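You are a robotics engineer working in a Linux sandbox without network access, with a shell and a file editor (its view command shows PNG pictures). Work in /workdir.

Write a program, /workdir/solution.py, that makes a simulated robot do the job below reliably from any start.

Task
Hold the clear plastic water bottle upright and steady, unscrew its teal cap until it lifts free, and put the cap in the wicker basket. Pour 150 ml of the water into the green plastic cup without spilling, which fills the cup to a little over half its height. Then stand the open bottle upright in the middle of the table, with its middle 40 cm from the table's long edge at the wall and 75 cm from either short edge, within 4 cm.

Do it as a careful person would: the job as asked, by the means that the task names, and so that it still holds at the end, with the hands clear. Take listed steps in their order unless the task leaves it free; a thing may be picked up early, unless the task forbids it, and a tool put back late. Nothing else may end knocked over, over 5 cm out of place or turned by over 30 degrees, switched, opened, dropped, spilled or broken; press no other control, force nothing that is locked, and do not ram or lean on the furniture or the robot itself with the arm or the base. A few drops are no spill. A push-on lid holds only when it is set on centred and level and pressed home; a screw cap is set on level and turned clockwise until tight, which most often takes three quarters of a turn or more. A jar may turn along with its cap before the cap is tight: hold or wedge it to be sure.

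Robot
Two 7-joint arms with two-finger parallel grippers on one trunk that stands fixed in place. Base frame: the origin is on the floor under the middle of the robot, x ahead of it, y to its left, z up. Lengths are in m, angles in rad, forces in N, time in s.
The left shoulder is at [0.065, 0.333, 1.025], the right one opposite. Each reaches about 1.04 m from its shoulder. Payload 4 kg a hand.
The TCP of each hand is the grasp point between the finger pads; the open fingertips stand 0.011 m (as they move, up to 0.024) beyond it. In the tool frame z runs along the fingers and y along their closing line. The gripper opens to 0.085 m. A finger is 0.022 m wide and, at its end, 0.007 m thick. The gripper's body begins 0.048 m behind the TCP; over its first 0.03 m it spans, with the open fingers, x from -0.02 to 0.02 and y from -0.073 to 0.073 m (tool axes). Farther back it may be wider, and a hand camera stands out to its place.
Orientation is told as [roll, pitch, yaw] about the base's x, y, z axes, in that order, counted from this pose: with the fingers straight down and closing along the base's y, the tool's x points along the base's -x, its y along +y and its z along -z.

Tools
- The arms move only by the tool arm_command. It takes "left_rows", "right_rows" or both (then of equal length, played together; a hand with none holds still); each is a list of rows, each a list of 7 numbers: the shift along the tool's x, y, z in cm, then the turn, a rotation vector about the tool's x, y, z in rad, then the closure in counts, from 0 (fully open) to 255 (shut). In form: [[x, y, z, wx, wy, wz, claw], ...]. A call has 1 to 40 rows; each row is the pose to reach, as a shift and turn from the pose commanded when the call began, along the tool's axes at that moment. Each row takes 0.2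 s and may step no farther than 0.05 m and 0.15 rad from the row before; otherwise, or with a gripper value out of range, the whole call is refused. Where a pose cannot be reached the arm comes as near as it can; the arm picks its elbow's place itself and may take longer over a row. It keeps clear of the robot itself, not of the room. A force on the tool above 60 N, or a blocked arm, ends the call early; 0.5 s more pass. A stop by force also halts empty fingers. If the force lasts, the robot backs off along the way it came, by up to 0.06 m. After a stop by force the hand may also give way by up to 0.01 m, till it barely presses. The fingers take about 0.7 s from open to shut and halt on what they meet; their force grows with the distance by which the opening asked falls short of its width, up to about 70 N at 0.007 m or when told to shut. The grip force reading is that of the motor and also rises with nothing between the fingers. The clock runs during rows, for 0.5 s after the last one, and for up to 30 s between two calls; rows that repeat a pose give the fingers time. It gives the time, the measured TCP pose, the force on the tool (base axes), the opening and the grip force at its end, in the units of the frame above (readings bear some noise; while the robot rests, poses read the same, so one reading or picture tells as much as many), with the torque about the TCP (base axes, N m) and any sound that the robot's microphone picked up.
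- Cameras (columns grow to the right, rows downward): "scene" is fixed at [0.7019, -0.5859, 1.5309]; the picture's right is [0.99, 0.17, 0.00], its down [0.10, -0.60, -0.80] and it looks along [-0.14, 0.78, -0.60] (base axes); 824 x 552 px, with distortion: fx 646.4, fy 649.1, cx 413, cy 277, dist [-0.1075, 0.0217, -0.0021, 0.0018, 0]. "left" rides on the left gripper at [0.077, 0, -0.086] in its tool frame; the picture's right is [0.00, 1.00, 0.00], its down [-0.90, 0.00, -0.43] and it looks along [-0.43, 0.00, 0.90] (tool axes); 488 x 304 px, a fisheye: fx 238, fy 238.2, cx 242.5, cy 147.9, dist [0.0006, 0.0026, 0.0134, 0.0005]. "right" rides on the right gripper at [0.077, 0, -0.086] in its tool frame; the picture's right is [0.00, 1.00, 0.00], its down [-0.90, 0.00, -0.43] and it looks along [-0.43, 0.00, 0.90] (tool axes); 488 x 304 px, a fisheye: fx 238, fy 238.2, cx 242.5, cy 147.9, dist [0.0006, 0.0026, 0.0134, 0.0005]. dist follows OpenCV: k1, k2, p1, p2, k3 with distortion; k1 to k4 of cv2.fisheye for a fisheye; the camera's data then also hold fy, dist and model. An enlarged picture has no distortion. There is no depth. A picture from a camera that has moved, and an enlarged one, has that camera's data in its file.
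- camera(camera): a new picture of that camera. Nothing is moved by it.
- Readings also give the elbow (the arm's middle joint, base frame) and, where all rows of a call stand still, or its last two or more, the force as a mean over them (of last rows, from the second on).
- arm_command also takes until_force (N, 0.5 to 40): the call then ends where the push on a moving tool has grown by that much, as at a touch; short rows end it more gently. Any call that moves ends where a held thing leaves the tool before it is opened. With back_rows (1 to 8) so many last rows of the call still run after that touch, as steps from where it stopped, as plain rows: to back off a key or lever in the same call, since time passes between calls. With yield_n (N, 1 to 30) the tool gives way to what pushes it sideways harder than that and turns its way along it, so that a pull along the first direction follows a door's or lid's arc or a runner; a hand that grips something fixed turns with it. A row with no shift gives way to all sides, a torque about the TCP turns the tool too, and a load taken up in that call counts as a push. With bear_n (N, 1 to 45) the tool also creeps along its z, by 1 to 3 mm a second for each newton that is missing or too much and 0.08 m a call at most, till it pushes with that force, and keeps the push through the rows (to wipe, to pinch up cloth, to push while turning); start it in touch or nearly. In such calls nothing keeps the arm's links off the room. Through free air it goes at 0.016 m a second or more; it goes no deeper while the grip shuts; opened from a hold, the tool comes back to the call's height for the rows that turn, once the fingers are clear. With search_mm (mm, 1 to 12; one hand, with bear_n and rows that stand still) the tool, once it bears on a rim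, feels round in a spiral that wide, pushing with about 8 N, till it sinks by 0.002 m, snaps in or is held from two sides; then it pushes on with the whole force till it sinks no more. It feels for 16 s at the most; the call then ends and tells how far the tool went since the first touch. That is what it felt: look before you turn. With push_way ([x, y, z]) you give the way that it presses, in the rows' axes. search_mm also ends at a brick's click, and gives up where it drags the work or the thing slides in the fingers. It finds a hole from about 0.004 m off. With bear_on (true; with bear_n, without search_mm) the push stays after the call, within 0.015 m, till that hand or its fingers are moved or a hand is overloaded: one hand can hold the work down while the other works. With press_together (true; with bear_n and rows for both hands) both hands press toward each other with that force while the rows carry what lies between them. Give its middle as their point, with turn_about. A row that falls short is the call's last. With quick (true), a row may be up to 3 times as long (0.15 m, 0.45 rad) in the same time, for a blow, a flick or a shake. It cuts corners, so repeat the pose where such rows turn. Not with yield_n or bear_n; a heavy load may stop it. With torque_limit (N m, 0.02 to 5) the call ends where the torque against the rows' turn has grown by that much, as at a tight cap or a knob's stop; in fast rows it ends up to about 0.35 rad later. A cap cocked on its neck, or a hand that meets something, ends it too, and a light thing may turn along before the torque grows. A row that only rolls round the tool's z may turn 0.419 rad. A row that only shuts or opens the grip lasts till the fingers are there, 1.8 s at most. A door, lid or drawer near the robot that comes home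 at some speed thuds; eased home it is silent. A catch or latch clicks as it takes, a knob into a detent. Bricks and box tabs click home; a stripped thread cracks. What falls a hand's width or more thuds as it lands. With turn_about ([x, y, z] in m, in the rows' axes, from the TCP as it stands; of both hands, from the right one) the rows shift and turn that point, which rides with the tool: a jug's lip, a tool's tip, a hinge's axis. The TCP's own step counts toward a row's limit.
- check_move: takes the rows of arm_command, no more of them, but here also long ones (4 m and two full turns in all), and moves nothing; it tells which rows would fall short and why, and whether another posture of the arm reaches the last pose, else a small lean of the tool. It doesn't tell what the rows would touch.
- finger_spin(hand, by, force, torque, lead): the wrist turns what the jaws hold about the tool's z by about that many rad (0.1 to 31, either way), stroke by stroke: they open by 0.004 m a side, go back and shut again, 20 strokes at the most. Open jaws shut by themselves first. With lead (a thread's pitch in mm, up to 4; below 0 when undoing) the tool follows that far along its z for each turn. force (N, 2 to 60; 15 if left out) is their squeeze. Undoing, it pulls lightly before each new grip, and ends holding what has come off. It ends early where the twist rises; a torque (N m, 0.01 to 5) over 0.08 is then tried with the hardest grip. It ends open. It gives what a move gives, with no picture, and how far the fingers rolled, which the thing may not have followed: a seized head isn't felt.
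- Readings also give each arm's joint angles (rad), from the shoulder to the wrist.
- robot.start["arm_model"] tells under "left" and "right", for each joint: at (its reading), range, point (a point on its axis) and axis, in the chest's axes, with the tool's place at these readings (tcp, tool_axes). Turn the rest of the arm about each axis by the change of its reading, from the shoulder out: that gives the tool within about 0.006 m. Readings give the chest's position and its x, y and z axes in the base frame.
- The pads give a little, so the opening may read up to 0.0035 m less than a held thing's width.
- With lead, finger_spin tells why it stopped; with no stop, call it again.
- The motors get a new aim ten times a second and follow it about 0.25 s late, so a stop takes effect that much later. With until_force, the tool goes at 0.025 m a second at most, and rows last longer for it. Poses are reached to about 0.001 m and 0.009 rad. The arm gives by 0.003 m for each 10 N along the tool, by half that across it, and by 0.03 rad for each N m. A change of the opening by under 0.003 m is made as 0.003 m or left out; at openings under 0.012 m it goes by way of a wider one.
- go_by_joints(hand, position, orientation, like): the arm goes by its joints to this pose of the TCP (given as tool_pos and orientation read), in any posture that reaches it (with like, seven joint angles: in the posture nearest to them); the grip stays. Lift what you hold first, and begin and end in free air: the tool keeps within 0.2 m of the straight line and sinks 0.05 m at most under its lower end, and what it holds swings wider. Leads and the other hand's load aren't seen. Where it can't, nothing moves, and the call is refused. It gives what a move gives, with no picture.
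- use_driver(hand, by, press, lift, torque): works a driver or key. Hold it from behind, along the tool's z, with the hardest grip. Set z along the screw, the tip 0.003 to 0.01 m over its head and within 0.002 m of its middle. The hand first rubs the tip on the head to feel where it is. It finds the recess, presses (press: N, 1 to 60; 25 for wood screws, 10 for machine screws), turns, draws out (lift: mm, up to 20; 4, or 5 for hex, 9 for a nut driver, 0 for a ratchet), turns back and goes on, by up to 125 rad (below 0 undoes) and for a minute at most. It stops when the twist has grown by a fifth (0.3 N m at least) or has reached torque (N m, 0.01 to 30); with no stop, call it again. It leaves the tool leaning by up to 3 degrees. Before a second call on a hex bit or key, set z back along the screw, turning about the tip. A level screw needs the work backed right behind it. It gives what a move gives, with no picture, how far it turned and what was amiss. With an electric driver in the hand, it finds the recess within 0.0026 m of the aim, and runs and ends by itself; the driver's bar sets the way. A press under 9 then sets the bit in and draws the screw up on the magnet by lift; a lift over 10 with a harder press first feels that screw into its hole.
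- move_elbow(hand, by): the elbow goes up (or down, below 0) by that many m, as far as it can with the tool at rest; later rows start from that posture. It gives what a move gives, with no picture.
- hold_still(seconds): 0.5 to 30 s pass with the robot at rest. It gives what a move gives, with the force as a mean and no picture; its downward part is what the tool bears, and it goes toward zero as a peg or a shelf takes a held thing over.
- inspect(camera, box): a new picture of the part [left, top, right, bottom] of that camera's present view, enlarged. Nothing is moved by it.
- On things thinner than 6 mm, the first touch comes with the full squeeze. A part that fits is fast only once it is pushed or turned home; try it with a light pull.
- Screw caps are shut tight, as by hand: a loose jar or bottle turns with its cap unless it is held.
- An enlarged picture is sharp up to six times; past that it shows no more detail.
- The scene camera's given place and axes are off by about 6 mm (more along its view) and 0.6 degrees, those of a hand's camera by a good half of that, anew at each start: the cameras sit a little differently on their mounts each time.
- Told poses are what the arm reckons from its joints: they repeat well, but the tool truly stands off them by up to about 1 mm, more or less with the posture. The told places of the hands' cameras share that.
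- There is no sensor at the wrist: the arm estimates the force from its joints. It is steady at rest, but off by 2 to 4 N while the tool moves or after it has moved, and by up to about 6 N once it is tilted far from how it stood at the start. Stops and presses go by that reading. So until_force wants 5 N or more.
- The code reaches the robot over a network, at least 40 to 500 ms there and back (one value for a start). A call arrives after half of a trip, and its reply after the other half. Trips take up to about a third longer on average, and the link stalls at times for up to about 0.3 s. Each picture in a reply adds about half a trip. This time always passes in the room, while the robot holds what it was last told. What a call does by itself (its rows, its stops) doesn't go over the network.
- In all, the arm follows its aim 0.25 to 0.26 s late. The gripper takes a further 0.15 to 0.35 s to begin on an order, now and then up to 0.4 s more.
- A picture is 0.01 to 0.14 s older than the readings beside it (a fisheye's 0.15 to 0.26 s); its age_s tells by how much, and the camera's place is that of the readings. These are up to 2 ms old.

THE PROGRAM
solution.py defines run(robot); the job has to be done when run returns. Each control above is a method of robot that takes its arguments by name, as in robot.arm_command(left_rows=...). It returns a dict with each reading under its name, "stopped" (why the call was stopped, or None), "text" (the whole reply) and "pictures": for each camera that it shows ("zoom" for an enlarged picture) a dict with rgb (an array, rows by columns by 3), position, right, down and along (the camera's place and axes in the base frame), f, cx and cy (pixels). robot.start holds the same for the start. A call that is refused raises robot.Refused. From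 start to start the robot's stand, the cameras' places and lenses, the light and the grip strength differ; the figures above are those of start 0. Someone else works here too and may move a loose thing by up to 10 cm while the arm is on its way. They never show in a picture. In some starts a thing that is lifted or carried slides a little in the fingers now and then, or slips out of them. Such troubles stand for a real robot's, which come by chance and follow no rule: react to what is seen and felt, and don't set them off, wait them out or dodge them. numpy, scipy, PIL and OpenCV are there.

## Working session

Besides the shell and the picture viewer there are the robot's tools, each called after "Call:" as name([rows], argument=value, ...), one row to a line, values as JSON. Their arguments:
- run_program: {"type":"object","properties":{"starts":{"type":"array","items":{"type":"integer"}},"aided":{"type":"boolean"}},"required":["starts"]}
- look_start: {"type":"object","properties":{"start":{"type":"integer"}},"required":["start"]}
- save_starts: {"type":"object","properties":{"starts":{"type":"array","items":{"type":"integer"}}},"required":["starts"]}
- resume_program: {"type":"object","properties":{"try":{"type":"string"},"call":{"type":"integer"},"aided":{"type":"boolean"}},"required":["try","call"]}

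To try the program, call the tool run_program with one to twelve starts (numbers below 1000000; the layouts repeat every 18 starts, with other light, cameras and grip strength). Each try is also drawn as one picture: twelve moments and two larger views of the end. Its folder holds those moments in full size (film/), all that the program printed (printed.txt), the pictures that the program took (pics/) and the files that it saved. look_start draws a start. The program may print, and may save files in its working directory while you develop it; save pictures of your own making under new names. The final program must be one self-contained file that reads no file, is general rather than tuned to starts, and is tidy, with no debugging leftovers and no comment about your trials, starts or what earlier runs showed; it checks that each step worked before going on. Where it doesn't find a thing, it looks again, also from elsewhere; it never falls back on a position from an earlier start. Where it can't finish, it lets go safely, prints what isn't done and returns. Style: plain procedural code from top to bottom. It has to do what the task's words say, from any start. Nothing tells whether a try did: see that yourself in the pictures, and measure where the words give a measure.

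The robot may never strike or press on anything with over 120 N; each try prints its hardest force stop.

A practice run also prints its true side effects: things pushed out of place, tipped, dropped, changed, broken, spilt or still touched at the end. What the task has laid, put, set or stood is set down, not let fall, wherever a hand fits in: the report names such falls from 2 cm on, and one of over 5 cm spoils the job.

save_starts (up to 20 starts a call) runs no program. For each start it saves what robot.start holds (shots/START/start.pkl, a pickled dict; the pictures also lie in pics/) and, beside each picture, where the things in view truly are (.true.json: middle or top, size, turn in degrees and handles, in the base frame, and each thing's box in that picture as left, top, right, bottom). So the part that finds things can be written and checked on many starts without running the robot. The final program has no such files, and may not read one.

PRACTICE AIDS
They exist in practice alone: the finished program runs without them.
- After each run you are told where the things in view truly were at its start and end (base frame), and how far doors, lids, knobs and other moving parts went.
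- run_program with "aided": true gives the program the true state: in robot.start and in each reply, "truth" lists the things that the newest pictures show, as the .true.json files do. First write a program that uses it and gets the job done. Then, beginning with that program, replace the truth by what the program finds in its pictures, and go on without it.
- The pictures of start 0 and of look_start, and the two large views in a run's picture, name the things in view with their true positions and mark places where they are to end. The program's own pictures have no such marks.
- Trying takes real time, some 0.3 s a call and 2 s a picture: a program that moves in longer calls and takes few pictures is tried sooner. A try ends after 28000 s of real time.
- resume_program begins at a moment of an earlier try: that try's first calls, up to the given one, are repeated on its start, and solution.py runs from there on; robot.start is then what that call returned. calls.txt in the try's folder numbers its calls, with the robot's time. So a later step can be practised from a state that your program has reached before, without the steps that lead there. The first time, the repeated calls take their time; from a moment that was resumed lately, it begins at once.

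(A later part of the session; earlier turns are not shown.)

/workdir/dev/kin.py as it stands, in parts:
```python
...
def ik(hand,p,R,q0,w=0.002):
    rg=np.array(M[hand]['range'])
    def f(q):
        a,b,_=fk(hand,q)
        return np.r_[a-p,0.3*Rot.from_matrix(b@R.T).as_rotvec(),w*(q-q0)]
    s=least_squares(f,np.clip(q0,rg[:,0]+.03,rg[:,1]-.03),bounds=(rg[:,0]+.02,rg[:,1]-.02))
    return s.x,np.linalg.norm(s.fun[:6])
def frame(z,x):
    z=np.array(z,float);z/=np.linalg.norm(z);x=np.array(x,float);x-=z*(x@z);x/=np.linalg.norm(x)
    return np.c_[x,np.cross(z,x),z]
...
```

View /tmp/m.png

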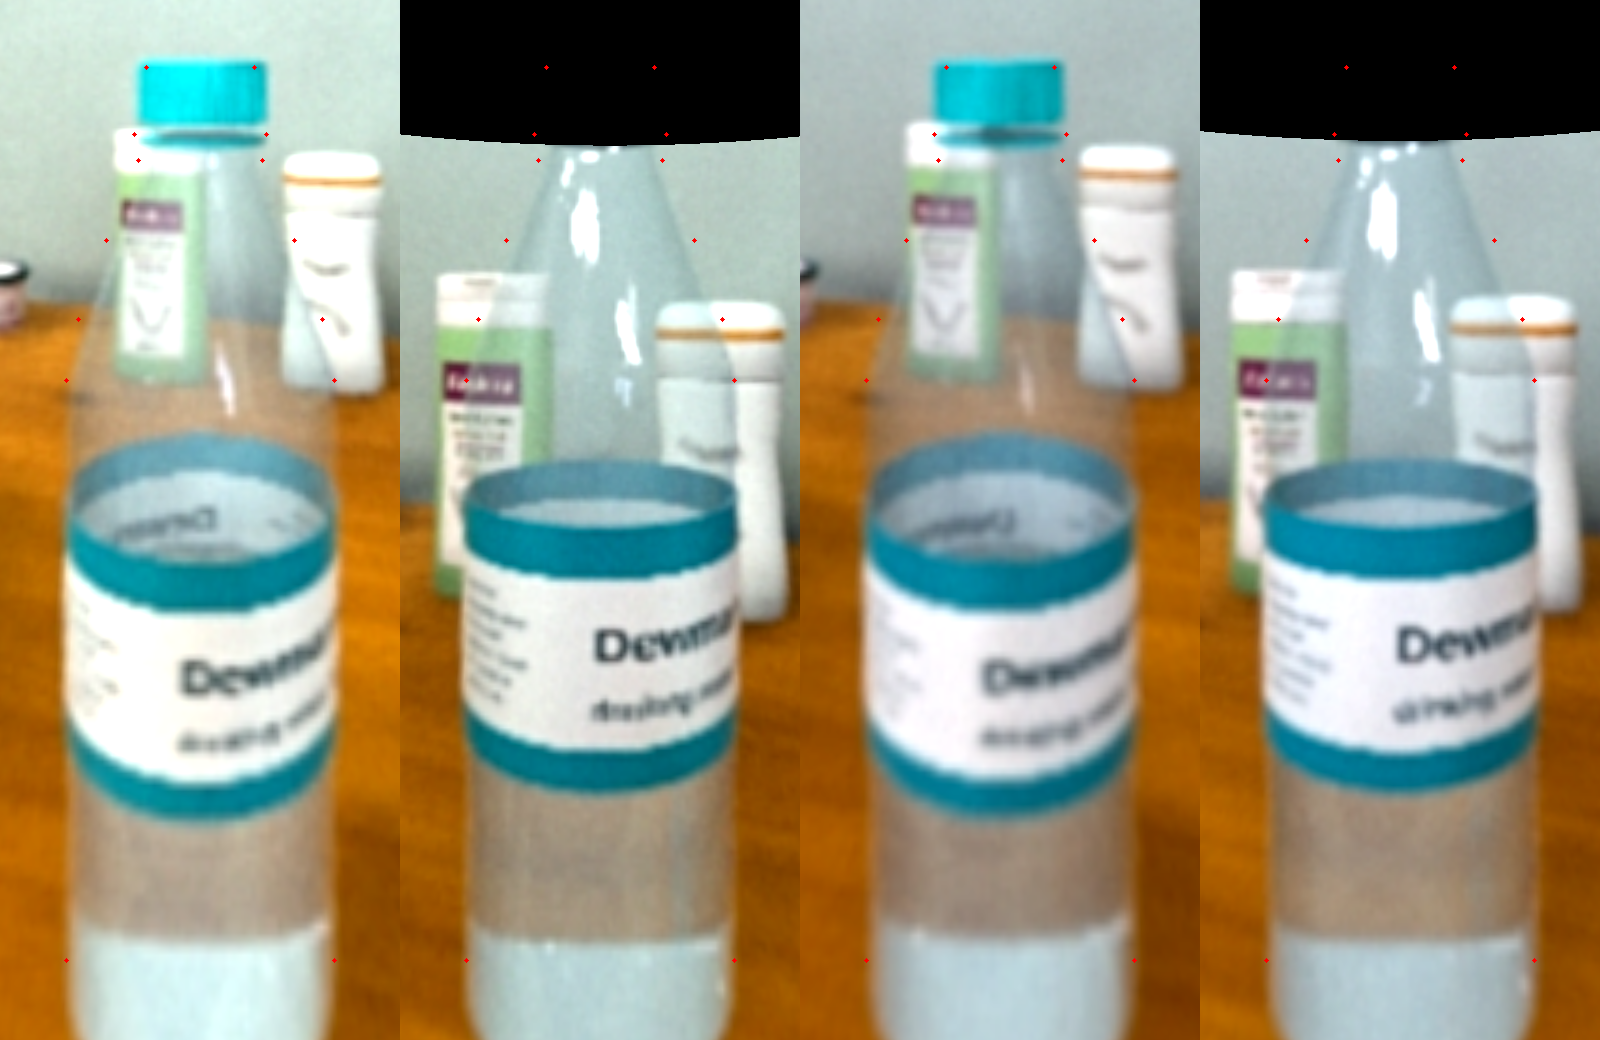

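```bash
cd /workdir/dev; cat > k3.py <<'EOF'
from kin import *
UP=np.array([0,0,1.]); SH=np.array([.065,-.333,1.025])
np.set_printoptions(precision=2, suppress=True, linewidth=160)
for z in (.89,1.02,1.12):
 print('z',z)
 for y in (-.33,-.15,0.0,.2):
  for x in (.40,.46,.52,.62,.85):
    out=''
    for yaw in (-40,-20,0,20,40,60):
        d=np.array([np.cos(np.radians(yaw)),np.sin(np.radians(yaw)),0]); p=np.array([x,y,z])
        q,e=ik('right',p,frame(d,UP),np.array([.7,.9,-.1,2.1,-.4,-1.6,.1]),w=.0005)
        W=p-.31*d
        out+=f" | {yaw:3d} {'ok' if e<1e-3 else '--'} W{np.linalg.norm(W-SH):.2f} j6{q[5]:5.1f}"
    print(x,y,out)
EOF
python3 k3.py
```

```text
z 0.89
0.4 -0.33  | -40 ok W0.26 j6 -1.6 | -20 -- W0.18 j6 -2.0 |   0 -- W0.14 j6 -2.0 |  20 -- W0.18 j6 -2.0 |  40 ok W0.26 j6 -1.8 |  60 ok W0.35 j6 -1.9
0.46 -0.33  | -40 ok W0.29 j6 -1.7 | -20 -- W0.20 j6 -2.0 |   0 -- W0.16 j6 -2.0 |  20 -- W0.20 j6 -2.0 |  40 ok W0.29 j6 -2.0 |  60 ok W0.38 j6 -2.0
0.52 -0.33  | -40 ok W0.33 j6 -1.7 | -20 -- W0.24 j6 -2.0 |   0 -- W0.20 j6 -2.0 |  20 ok W0.24 j6 -0.8 |  40 ok W0.32 j6 -2.0 |  60 ok W0.42 j6 -2.0
0.62 -0.33  | -40 ok W0.40 j6 -1.7 | -20 ok W0.32 j6 -1.8 |   0 ok W0.28 j6 -2.0 |  20 ok W0.31 j6 -2.0 |  40 ok W0.40 j6 -2.0 |  60 ok W0.50 j6 -2.0
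0.85 -0.33  | -40 ok W0.60 j6 -1.4 | -20 ok W0.52 j6 -1.2 |   0 ok W0.49 j6 -1.3 |  20 ok W0.52 j6 -1.4 |  40 ok W0.60 j6 -1.6 |  60 ok W0.70 j6 -1.7
0.4 -0.15  | -40 ok W0.42 j6 -1.9 | -20 ok W0.32 j6 -1.8 |   0 -- W0.23 j6 -2.0 |  20 -- W0.16 j6 -2.0 |  40 -- W0.17 j6 -2.0 |  60 ok W0.24 j6 -1.1
0.46 -0.15  | -40 ok W0.43 j6 -1.9 | -20 ok W0.34 j6 -1.8 |   0 -- W0.24 j6 -2.0 |  20 -- W0.19 j6 -2.0 |  40 -- W0.21 j6 -0.7 |  60 ok W0.29 j6 -2.0
0.52 -0.15  | -40 ok W0.46 j6 -1.9 | -20 ok W0.36 j6 -1.8 |   0 ok W0.27 j6 -2.0 |  20 -- W0.23 j6 -2.0 |  40 ok W0.26 j6 -2.0 |  60 ok W0.34 j6 -2.0
0.62 -0.15  | -40 ok W0.51 j6 -1.8 | -20 ok W0.41 j6 -1.7 |   0 ok W0.33 j6 -1.8 |  20 ok W0.31 j6 -1.9 |  40 ok W0.35 j6 -1.9 |  60 ok W0.43 j6 -2.0
0.85 -0.15  | -40 ok W0.68 j6 -1.5 | -20 ok W0.59 j6 -1.3 |   0 ok W0.53 j6 -1.2 |  20 ok W0.52 j6 -1.2 |  40 ok W0.56 j6 -1.4 |  60 ok W0.65 j6 -1.6
0.4 0.0  | -40 ok W0.56 j6 -2.0 | -20 ok W0.46 j6 -2.0 |   0 ok W0.36 j6 -2.0 |  20 ok W0.27 j6 -2.0 |  40 -- W0.21 j6 -2.0 |  60 -- W0.23 j6 -0.8
0.46 0.0  | -40 ok W0.57 j6 -2.0 | -20 ok W0.47 j6 -2.0 |   0 ok W0.37 j6 -1.9 |  20 ok W0.28 j6 -2.0 |  40 -- W0.25 j6 -2.0 |  60 ok W0.28 j6 -2.0
0.52 0.0  | -40 ok W0.59 j6 -2.0 | -20 ok W0.49 j6 -1.9 |   0 ok W0.39 j6 -1.8 |  20 ok W0.31 j6 -2.0 |  40 ok W0.29 j6 -2.0 |  60 ok W0.34 j6 -1.9
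0.62 0.0  | -40 ok W0.63 j6 -2.0 | -20 ok W0.53 j6 -1.8 |   0 ok W0.43 j6 -1.6 |  20 ok W0.37 j6 -1.7 |  40 ok W0.37 j6 -1.7 |  60 ok W0.43 j6 -1.7
0.85 0.0  | -40 -- W0.78 j6 -1.4 | -20 ok W0.67 j6 -1.3 |   0 ok W0.60 j6 -1.1 |  20 ok W0.56 j6 -1.1 |  40 ok W0.58 j6 -1.1 |  60 ok W0.65 j6 -1.4
0.4 0.2  | -40 -- W0.75 j6 -2.0 | -20 ok W0.65 j6 -2.0 |   0 ok W0.55 j6 -1.9 |  20 ok W0.45 j6 -1.8 |  40 ok W0.37 j6 -1.8 |  60 ok W0.35 j6 -1.8
0.46 0.2  | -40 -- W0.76 j6 -2.0 | -20 ok W0.66 j6 -2.0 |   0 ok W0.56 j6 -1.8 |  20 ok W0.46 j6 -1.7 |  40 ok W0.39 j6 -1.7 |  60 ok W0.38 j6 -1.6
0.52 0.2  | -40 -- W0.78 j6 -1.9 | -20 ok W0.67 j6 -1.9 |   0 ok W0.57 j6 -1.7 |  20 ok W0.48 j6 -1.6 |  40 ok W0.42 j6 -1.5 |  60 ok W0.42 j6 -1.5
0.62 0.2  | -40 -- W0.81 j6 -1.7 | -20 ok W0.70 j6 -1.7 |   0 ok W0.60 j6 -1.5 |  20 ok W0.52 j6 -1.4 |  40 ok W0.48 j6 -1.3 |  60 ok W0.50 j6 -1.3
0.85 0.2  | -40 -- W0.92 j6 -1.3 | -20 -- W0.82 j6 -1.1 |   0 ok W0.73 j6 -0.9 |  20 ok W0.67 j6 -0.8 |  40 ok W0.66 j6 -0.8 |  60 ok W0.70 j6 -0.9
z 1.02
0.4 -0.33  | -40 -- W0.22 j6 -2.0 | -20 -- W0.12 j6 -2.0 |   0 -- W0.03 j6 -2.0 |  20 -- W0.11 j6 -2.0 |  40 -- W0.22 j6 -0.2 |  60 ok W0.32 j6 -1.9
0.46 -0.33  | -40 ok W0.26 j6 -1.6 | -20 -- W0.15 j6 -2.0 |   0 -- W0.09 j6 -2.0 |  20 -- W0.15 j6 -0.4 |  40 ok W0.25 j6 -1.9 |  60 ok W0.36 j6 -2.0
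0.52 -0.33  | -40 ok W0.30 j6 -1.6 | -20 -- W0.20 j6 -2.0 |   0 -- W0.15 j6 -1.7 |  20 -- W0.19 j6 -0.7 |  40 ok W0.29 j6 -1.9 |  60 ok W0.40 j6 -2.0
0.62 -0.33  | -40 ok W0.38 j6 -1.6 | -20 ok W0.29 j6 -1.5 |   0 ok W0.25 j6 -1.7 |  20 ok W0.28 j6 -1.7 |  40 ok W0.37 j6 -1.9 |  60 ok W0.48 j6 -2.0
0.85 -0.33  | -40 ok W0.58 j6 -1.3 | -20 ok W0.51 j6 -1.1 |   0 ok W0.48 j6 -1.1 |  20 ok W0.50 j6 -1.2 |  40 ok W0.58 j6 -1.5 |  60 ok W0.68 j6 -1.7
0.4 -0.15  | -40 ok W0.39 j6 -1.9 | -20 ok W0.29 j6 -1.8 |   0 -- W0.18 j6 -2.0 |  20 -- W0.09 j6 -2.0 |  40 -- W0.10 j6 -0.4 |  60 -- W0.20 j6 -0.2
0.46 -0.15  | -40 ok W0.41 j6 -1.9 | -20 ok W0.31 j6 -1.8 |   0 -- W0.20 j6 -2.0 |  20 -- W0.13 j6 -2.0 |  40 -- W0.16 j6 -0.6 |  60 ok W0.25 j6 -1.8
0.52 -0.15  | -40 ok W0.44 j6 -1.9 | -20 ok W0.33 j6 -1.7 |   0 -- W0.23 j6 -2.0 |  20 -- W0.18 j6 -1.8 |  40 -- W0.22 j6 -0.9 |  60 ok W0.31 j6 -1.8
0.62 -0.15  | -40 ok W0.50 j6 -1.8 | -20 ok W0.39 j6 -1.6 |   0 ok W0.31 j6 -1.5 |  20 ok W0.27 j6 -1.6 |  40 ok W0.32 j6 -1.6 |  60 ok W0.41 j6 -1.8
0.85 -0.15  | -40 ok W0.67 j6 -1.5 | -20 ok W0.57 j6 -1.2 |   0 ok W0.51 j6 -1.0 |  20 ok W0.50 j6 -1.0 |  40 ok W0.55 j6 -1.2 |  60 ok W0.64 j6 -1.6
0.4 0.0  | -40 ok W0.54 j6 -2.0 | -20 ok W0.44 j6 -2.0 |   0 ok W0.33 j6 -1.9 |  20 -- W0.23 j6 -2.0 |  40 -- W0.17 j6 -2.0 |  60 -- W0.19 j6 -0.8
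0.46 0.0  | -40 ok W0.56 j6 -2.0 | -20 ok W0.45 j6 -1.9 |   0 ok W0.34 j6 -1.8 |  20 ok W0.25 j6 -1.8 |  40 -- W0.21 j6 -1.7 |  60 ok W0.25 j6 -1.7
0.52 0.0  | -40 ok W0.58 j6 -2.0 | -20 ok W0.47 j6 -1.9 |   0 ok W0.36 j6 -1.7 |  20 ok W0.28 j6 -1.7 |  40 ok W0.26 j6 -1.7 |  60 ok W0.31 j6 -1.6
0.62 0.0  | -40 ok W0.62 j6 -2.0 | -20 ok W0.51 j6 -1.7 |   0 ok W0.41 j6 -1.5 |  20 ok W0.35 j6 -1.4 |  40 ok W0.34 j6 -1.4 |  60 ok W0.41 j6 -1.5
0.85 0.0  | -40 -- W0.76 j6 -1.4 | -20 ok W0.66 j6 -1.3 |   0 ok W0.58 j6 -1.0 |  20 ok W0.54 j6 -0.9 |  40 ok W0.56 j6 -1.0 |  60 ok W0.63 j6 -1.3
0.4 0.2  | -40 -- W0.74 j6 -2.0 | -20 ok W0.64 j6 -2.0 |   0 ok W0.53 j6 -1.9 |  20 ok W0.43 j6 -1.7 |  40 ok W0.35 j6 -1.5 |  60 ok W0.32 j6 -1.5
0.46 0.2  | -40 -- W0.75 j6 -2.0 | -20 ok W0.65 j6 -2.0 |   0 ok W0.54 j6 -1.8 |  20 ok W0.44 j6 -1.5 |  40 ok W0.37 j6 -1.4 |  60 ok W0.36 j6 -1.3
0.52 0.2  | -40 -- W0.76 j6 -1.9 | -20 ok W0.66 j6 -1.9 |   0 ok W0.55 j6 -1.7 |  20 ok W0.46 j6 -1.4 |  40 ok W0.40 j6 -1.3 |  60 ok W0.40 j6 -1.2
0.62 0.2  | -40 -- W0.80 j6 -1.7 | -20 ok W0.69 j6 -1.7 |   0 ok W0.59 j6 -1.5 |  20 ok W0.50 j6 -1.2 |  40 ok W0.46 j6 -1.1 |  60 ok W0.48 j6 -1.1
0.85 0.2  | -40 -- W0.91 j6 -1.3 | -20 -- W0.81 j6 -1.1 |   0 ok W0.71 j6 -1.0 |  20 ok W0.65 j6 -0.7 |  40 ok W0.64 j6 -0.6 |  60 ok W0.68 j6 -0.9
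z 1.12
0.4 -0.33  | -40 ok W0.24 j6 -2.0 | -20 -- W0.15 j6 -2.0 |   0 -- W0.10 j6 -1.3 |  20 -- W0.15 j6  2.0 |  40 ok W0.24 j6 -1.3 |  60 ok W0.33 j6 -2.0
0.46 -0.33  | -40 ok W0.27 j6 -1.6 | -20 -- W0.18 j6 -2.0 |   0 -- W0.13 j6 -1.1 |  20 -- W0.17 j6 -0.7 |  40 ok W0.27 j6 -1.8 |  60 ok W0.37 j6 -2.0
0.52 -0.33  | -40 ok W0.31 j6 -1.6 | -20 -- W0.22 j6 -2.0 |   0 -- W0.17 j6 -1.0 |  20 -- W0.22 j6 -0.7 |  40 ok W0.31 j6 -1.8 |  60 ok W0.41 j6 -2.0
0.62 -0.33  | -40 ok W0.39 j6 -1.4 | -20 ok W0.30 j6 -1.3 |   0 ok W0.26 j6 -1.2 |  20 ok W0.30 j6 -1.4 |  40 ok W0.39 j6 -1.7 |  60 ok W0.49 j6 -2.0
0.85 -0.33  | -40 ok W0.59 j6 -1.2 | -20 ok W0.51 j6 -0.9 |   0 ok W0.48 j6 -0.8 |  20 ok W0.51 j6 -1.0 |  40 ok W0.59 j6 -1.4 |  60 ok W0.69 j6 -1.7
0.4 -0.15  | -40 ok W0.41 j6 -2.0 | -20 ok W0.31 j6 -1.8 |   0 -- W0.21 j6 -2.0 |  20 -- W0.13 j6 -1.6 |  40 -- W0.14 j6 -1.3 |  60 -- W0.22 j6 -0.6
0.46 -0.15  | -40 ok W0.42 j6 -1.9 | -20 ok W0.32 j6 -1.7 |   0 -- W0.22 j6 -2.0 |  20 -- W0.16 j6 -0.7 |  40 -- W0.18 j6 -0.7 |  60 ok W0.27 j6 -1.7
0.52 -0.15  | -40 ok W0.45 j6 -1.9 | -20 ok W0.35 j6 -1.6 |   0 ok W0.25 j6 -1.4 |  20 -- W0.20 j6 -1.4 |  40 ok W0.24 j6 -1.1 |  60 ok W0.33 j6 -1.7
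0.62 -0.15  | -40 ok W0.51 j6 -1.8 | -20 ok W0.40 j6 -1.5 |   0 ok W0.32 j6 -1.2 |  20 ok W0.29 j6 -1.2 |  40 ok W0.33 j6 -1.3 |  60 ok W0.42 j6 -1.7
0.85 -0.15  | -40 ok W0.67 j6 -1.5 | -20 ok W0.58 j6 -1.1 |   0 ok W0.52 j6 -0.8 |  20 ok W0.51 j6 -0.8 |  40 ok W0.56 j6 -1.1 |  60 ok W0.64 j6 -1.5
0.4 0.0  | -40 ok W0.55 j6 -2.0 | -20 ok W0.45 j6 -2.0 |   0 ok W0.35 j6 -1.8 |  20 ok W0.25 j6 -1.5 |  40 -- W0.19 j6 -1.4 |  60 -- W0.21 j6 -0.8
0.46 0.0  | -40 ok W0.56 j6 -2.0 | -20 ok W0.46 j6 -1.9 |   0 ok W0.36 j6 -1.6 |  20 ok W0.27 j6 -1.4 |  40 -- W0.23 j6 -1.4 |  60 ok W0.27 j6 -1.4
0.52 0.0  | -40 ok W0.58 j6 -2.0 | -20 ok W0.48 j6 -1.8 |   0 ok W0.38 j6 -1.5 |  20 ok W0.30 j6 -1.3 |  40 ok W0.27 j6 -1.2 |  60 ok W0.32 j6 -1.3
0.62 0.0  | -40 ok W0.63 j6 -1.9 | -20 ok W0.52 j6 -1.6 |   0 ok W0.42 j6 -1.3 |  20 ok W0.36 j6 -1.1 |  40 ok W0.36 j6 -1.1 |  60 ok W0.42 j6 -1.3
0.85 0.0  | -40 -- W0.77 j6 -1.4 | -20 ok W0.67 j6 -1.3 |   0 ok W0.59 j6 -0.9 |  20 ok W0.55 j6 -0.7 |  40 ok W0.57 j6 -0.8 |  60 ok W0.64 j6 -1.3
0.4 0.2  | -40 -- W0.74 j6 -2.0 | -20 ok W0.65 j6 -2.0 |   0 ok W0.54 j6 -1.8 |  20 ok W0.44 j6 -1.5 |  40 ok W0.36 j6 -1.3 |  60 ok W0.33 j6 -1.1
0.46 0.2  | -40 -- W0.76 j6 -2.0 | -20 ok W0.65 j6 -2.0 |   0 ok W0.55 j6 -1.7 |  20 ok W0.45 j6 -1.4 |  40 ok W0.38 j6 -1.1 |  60 ok W0.37 j6 -1.0
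0.52 0.2  | -40 -- W0.77 j6 -1.9 | -20 ok W0.67 j6 -1.9 |   0 ok W0.56 j6 -1.6 |  20 ok W0.47 j6 -1.3 |  40 ok W0.41 j6 -1.0 |  60 ok W0.41 j6 -1.0
0.62 0.2  | -40 -- W0.80 j6 -1.7 | -20 ok W0.70 j6 -1.7 |   0 ok W0.59 j6 -1.4 |  20 ok W0.51 j6 -1.1 |  40 ok W0.47 j6 -0.9 |  60 ok W0.49 j6 -0.9
0.85 0.2  | -40 -- W0.92 j6 -1.3 | -20 -- W0.81 j6 -1.1 |   0 ok W0.72 j6 -0.9 |  20 ok W0.66 j6 -0.5 |  40 ok W0.65 j6 -0.4 |  60 ok W0.69 j6 -0.9
```

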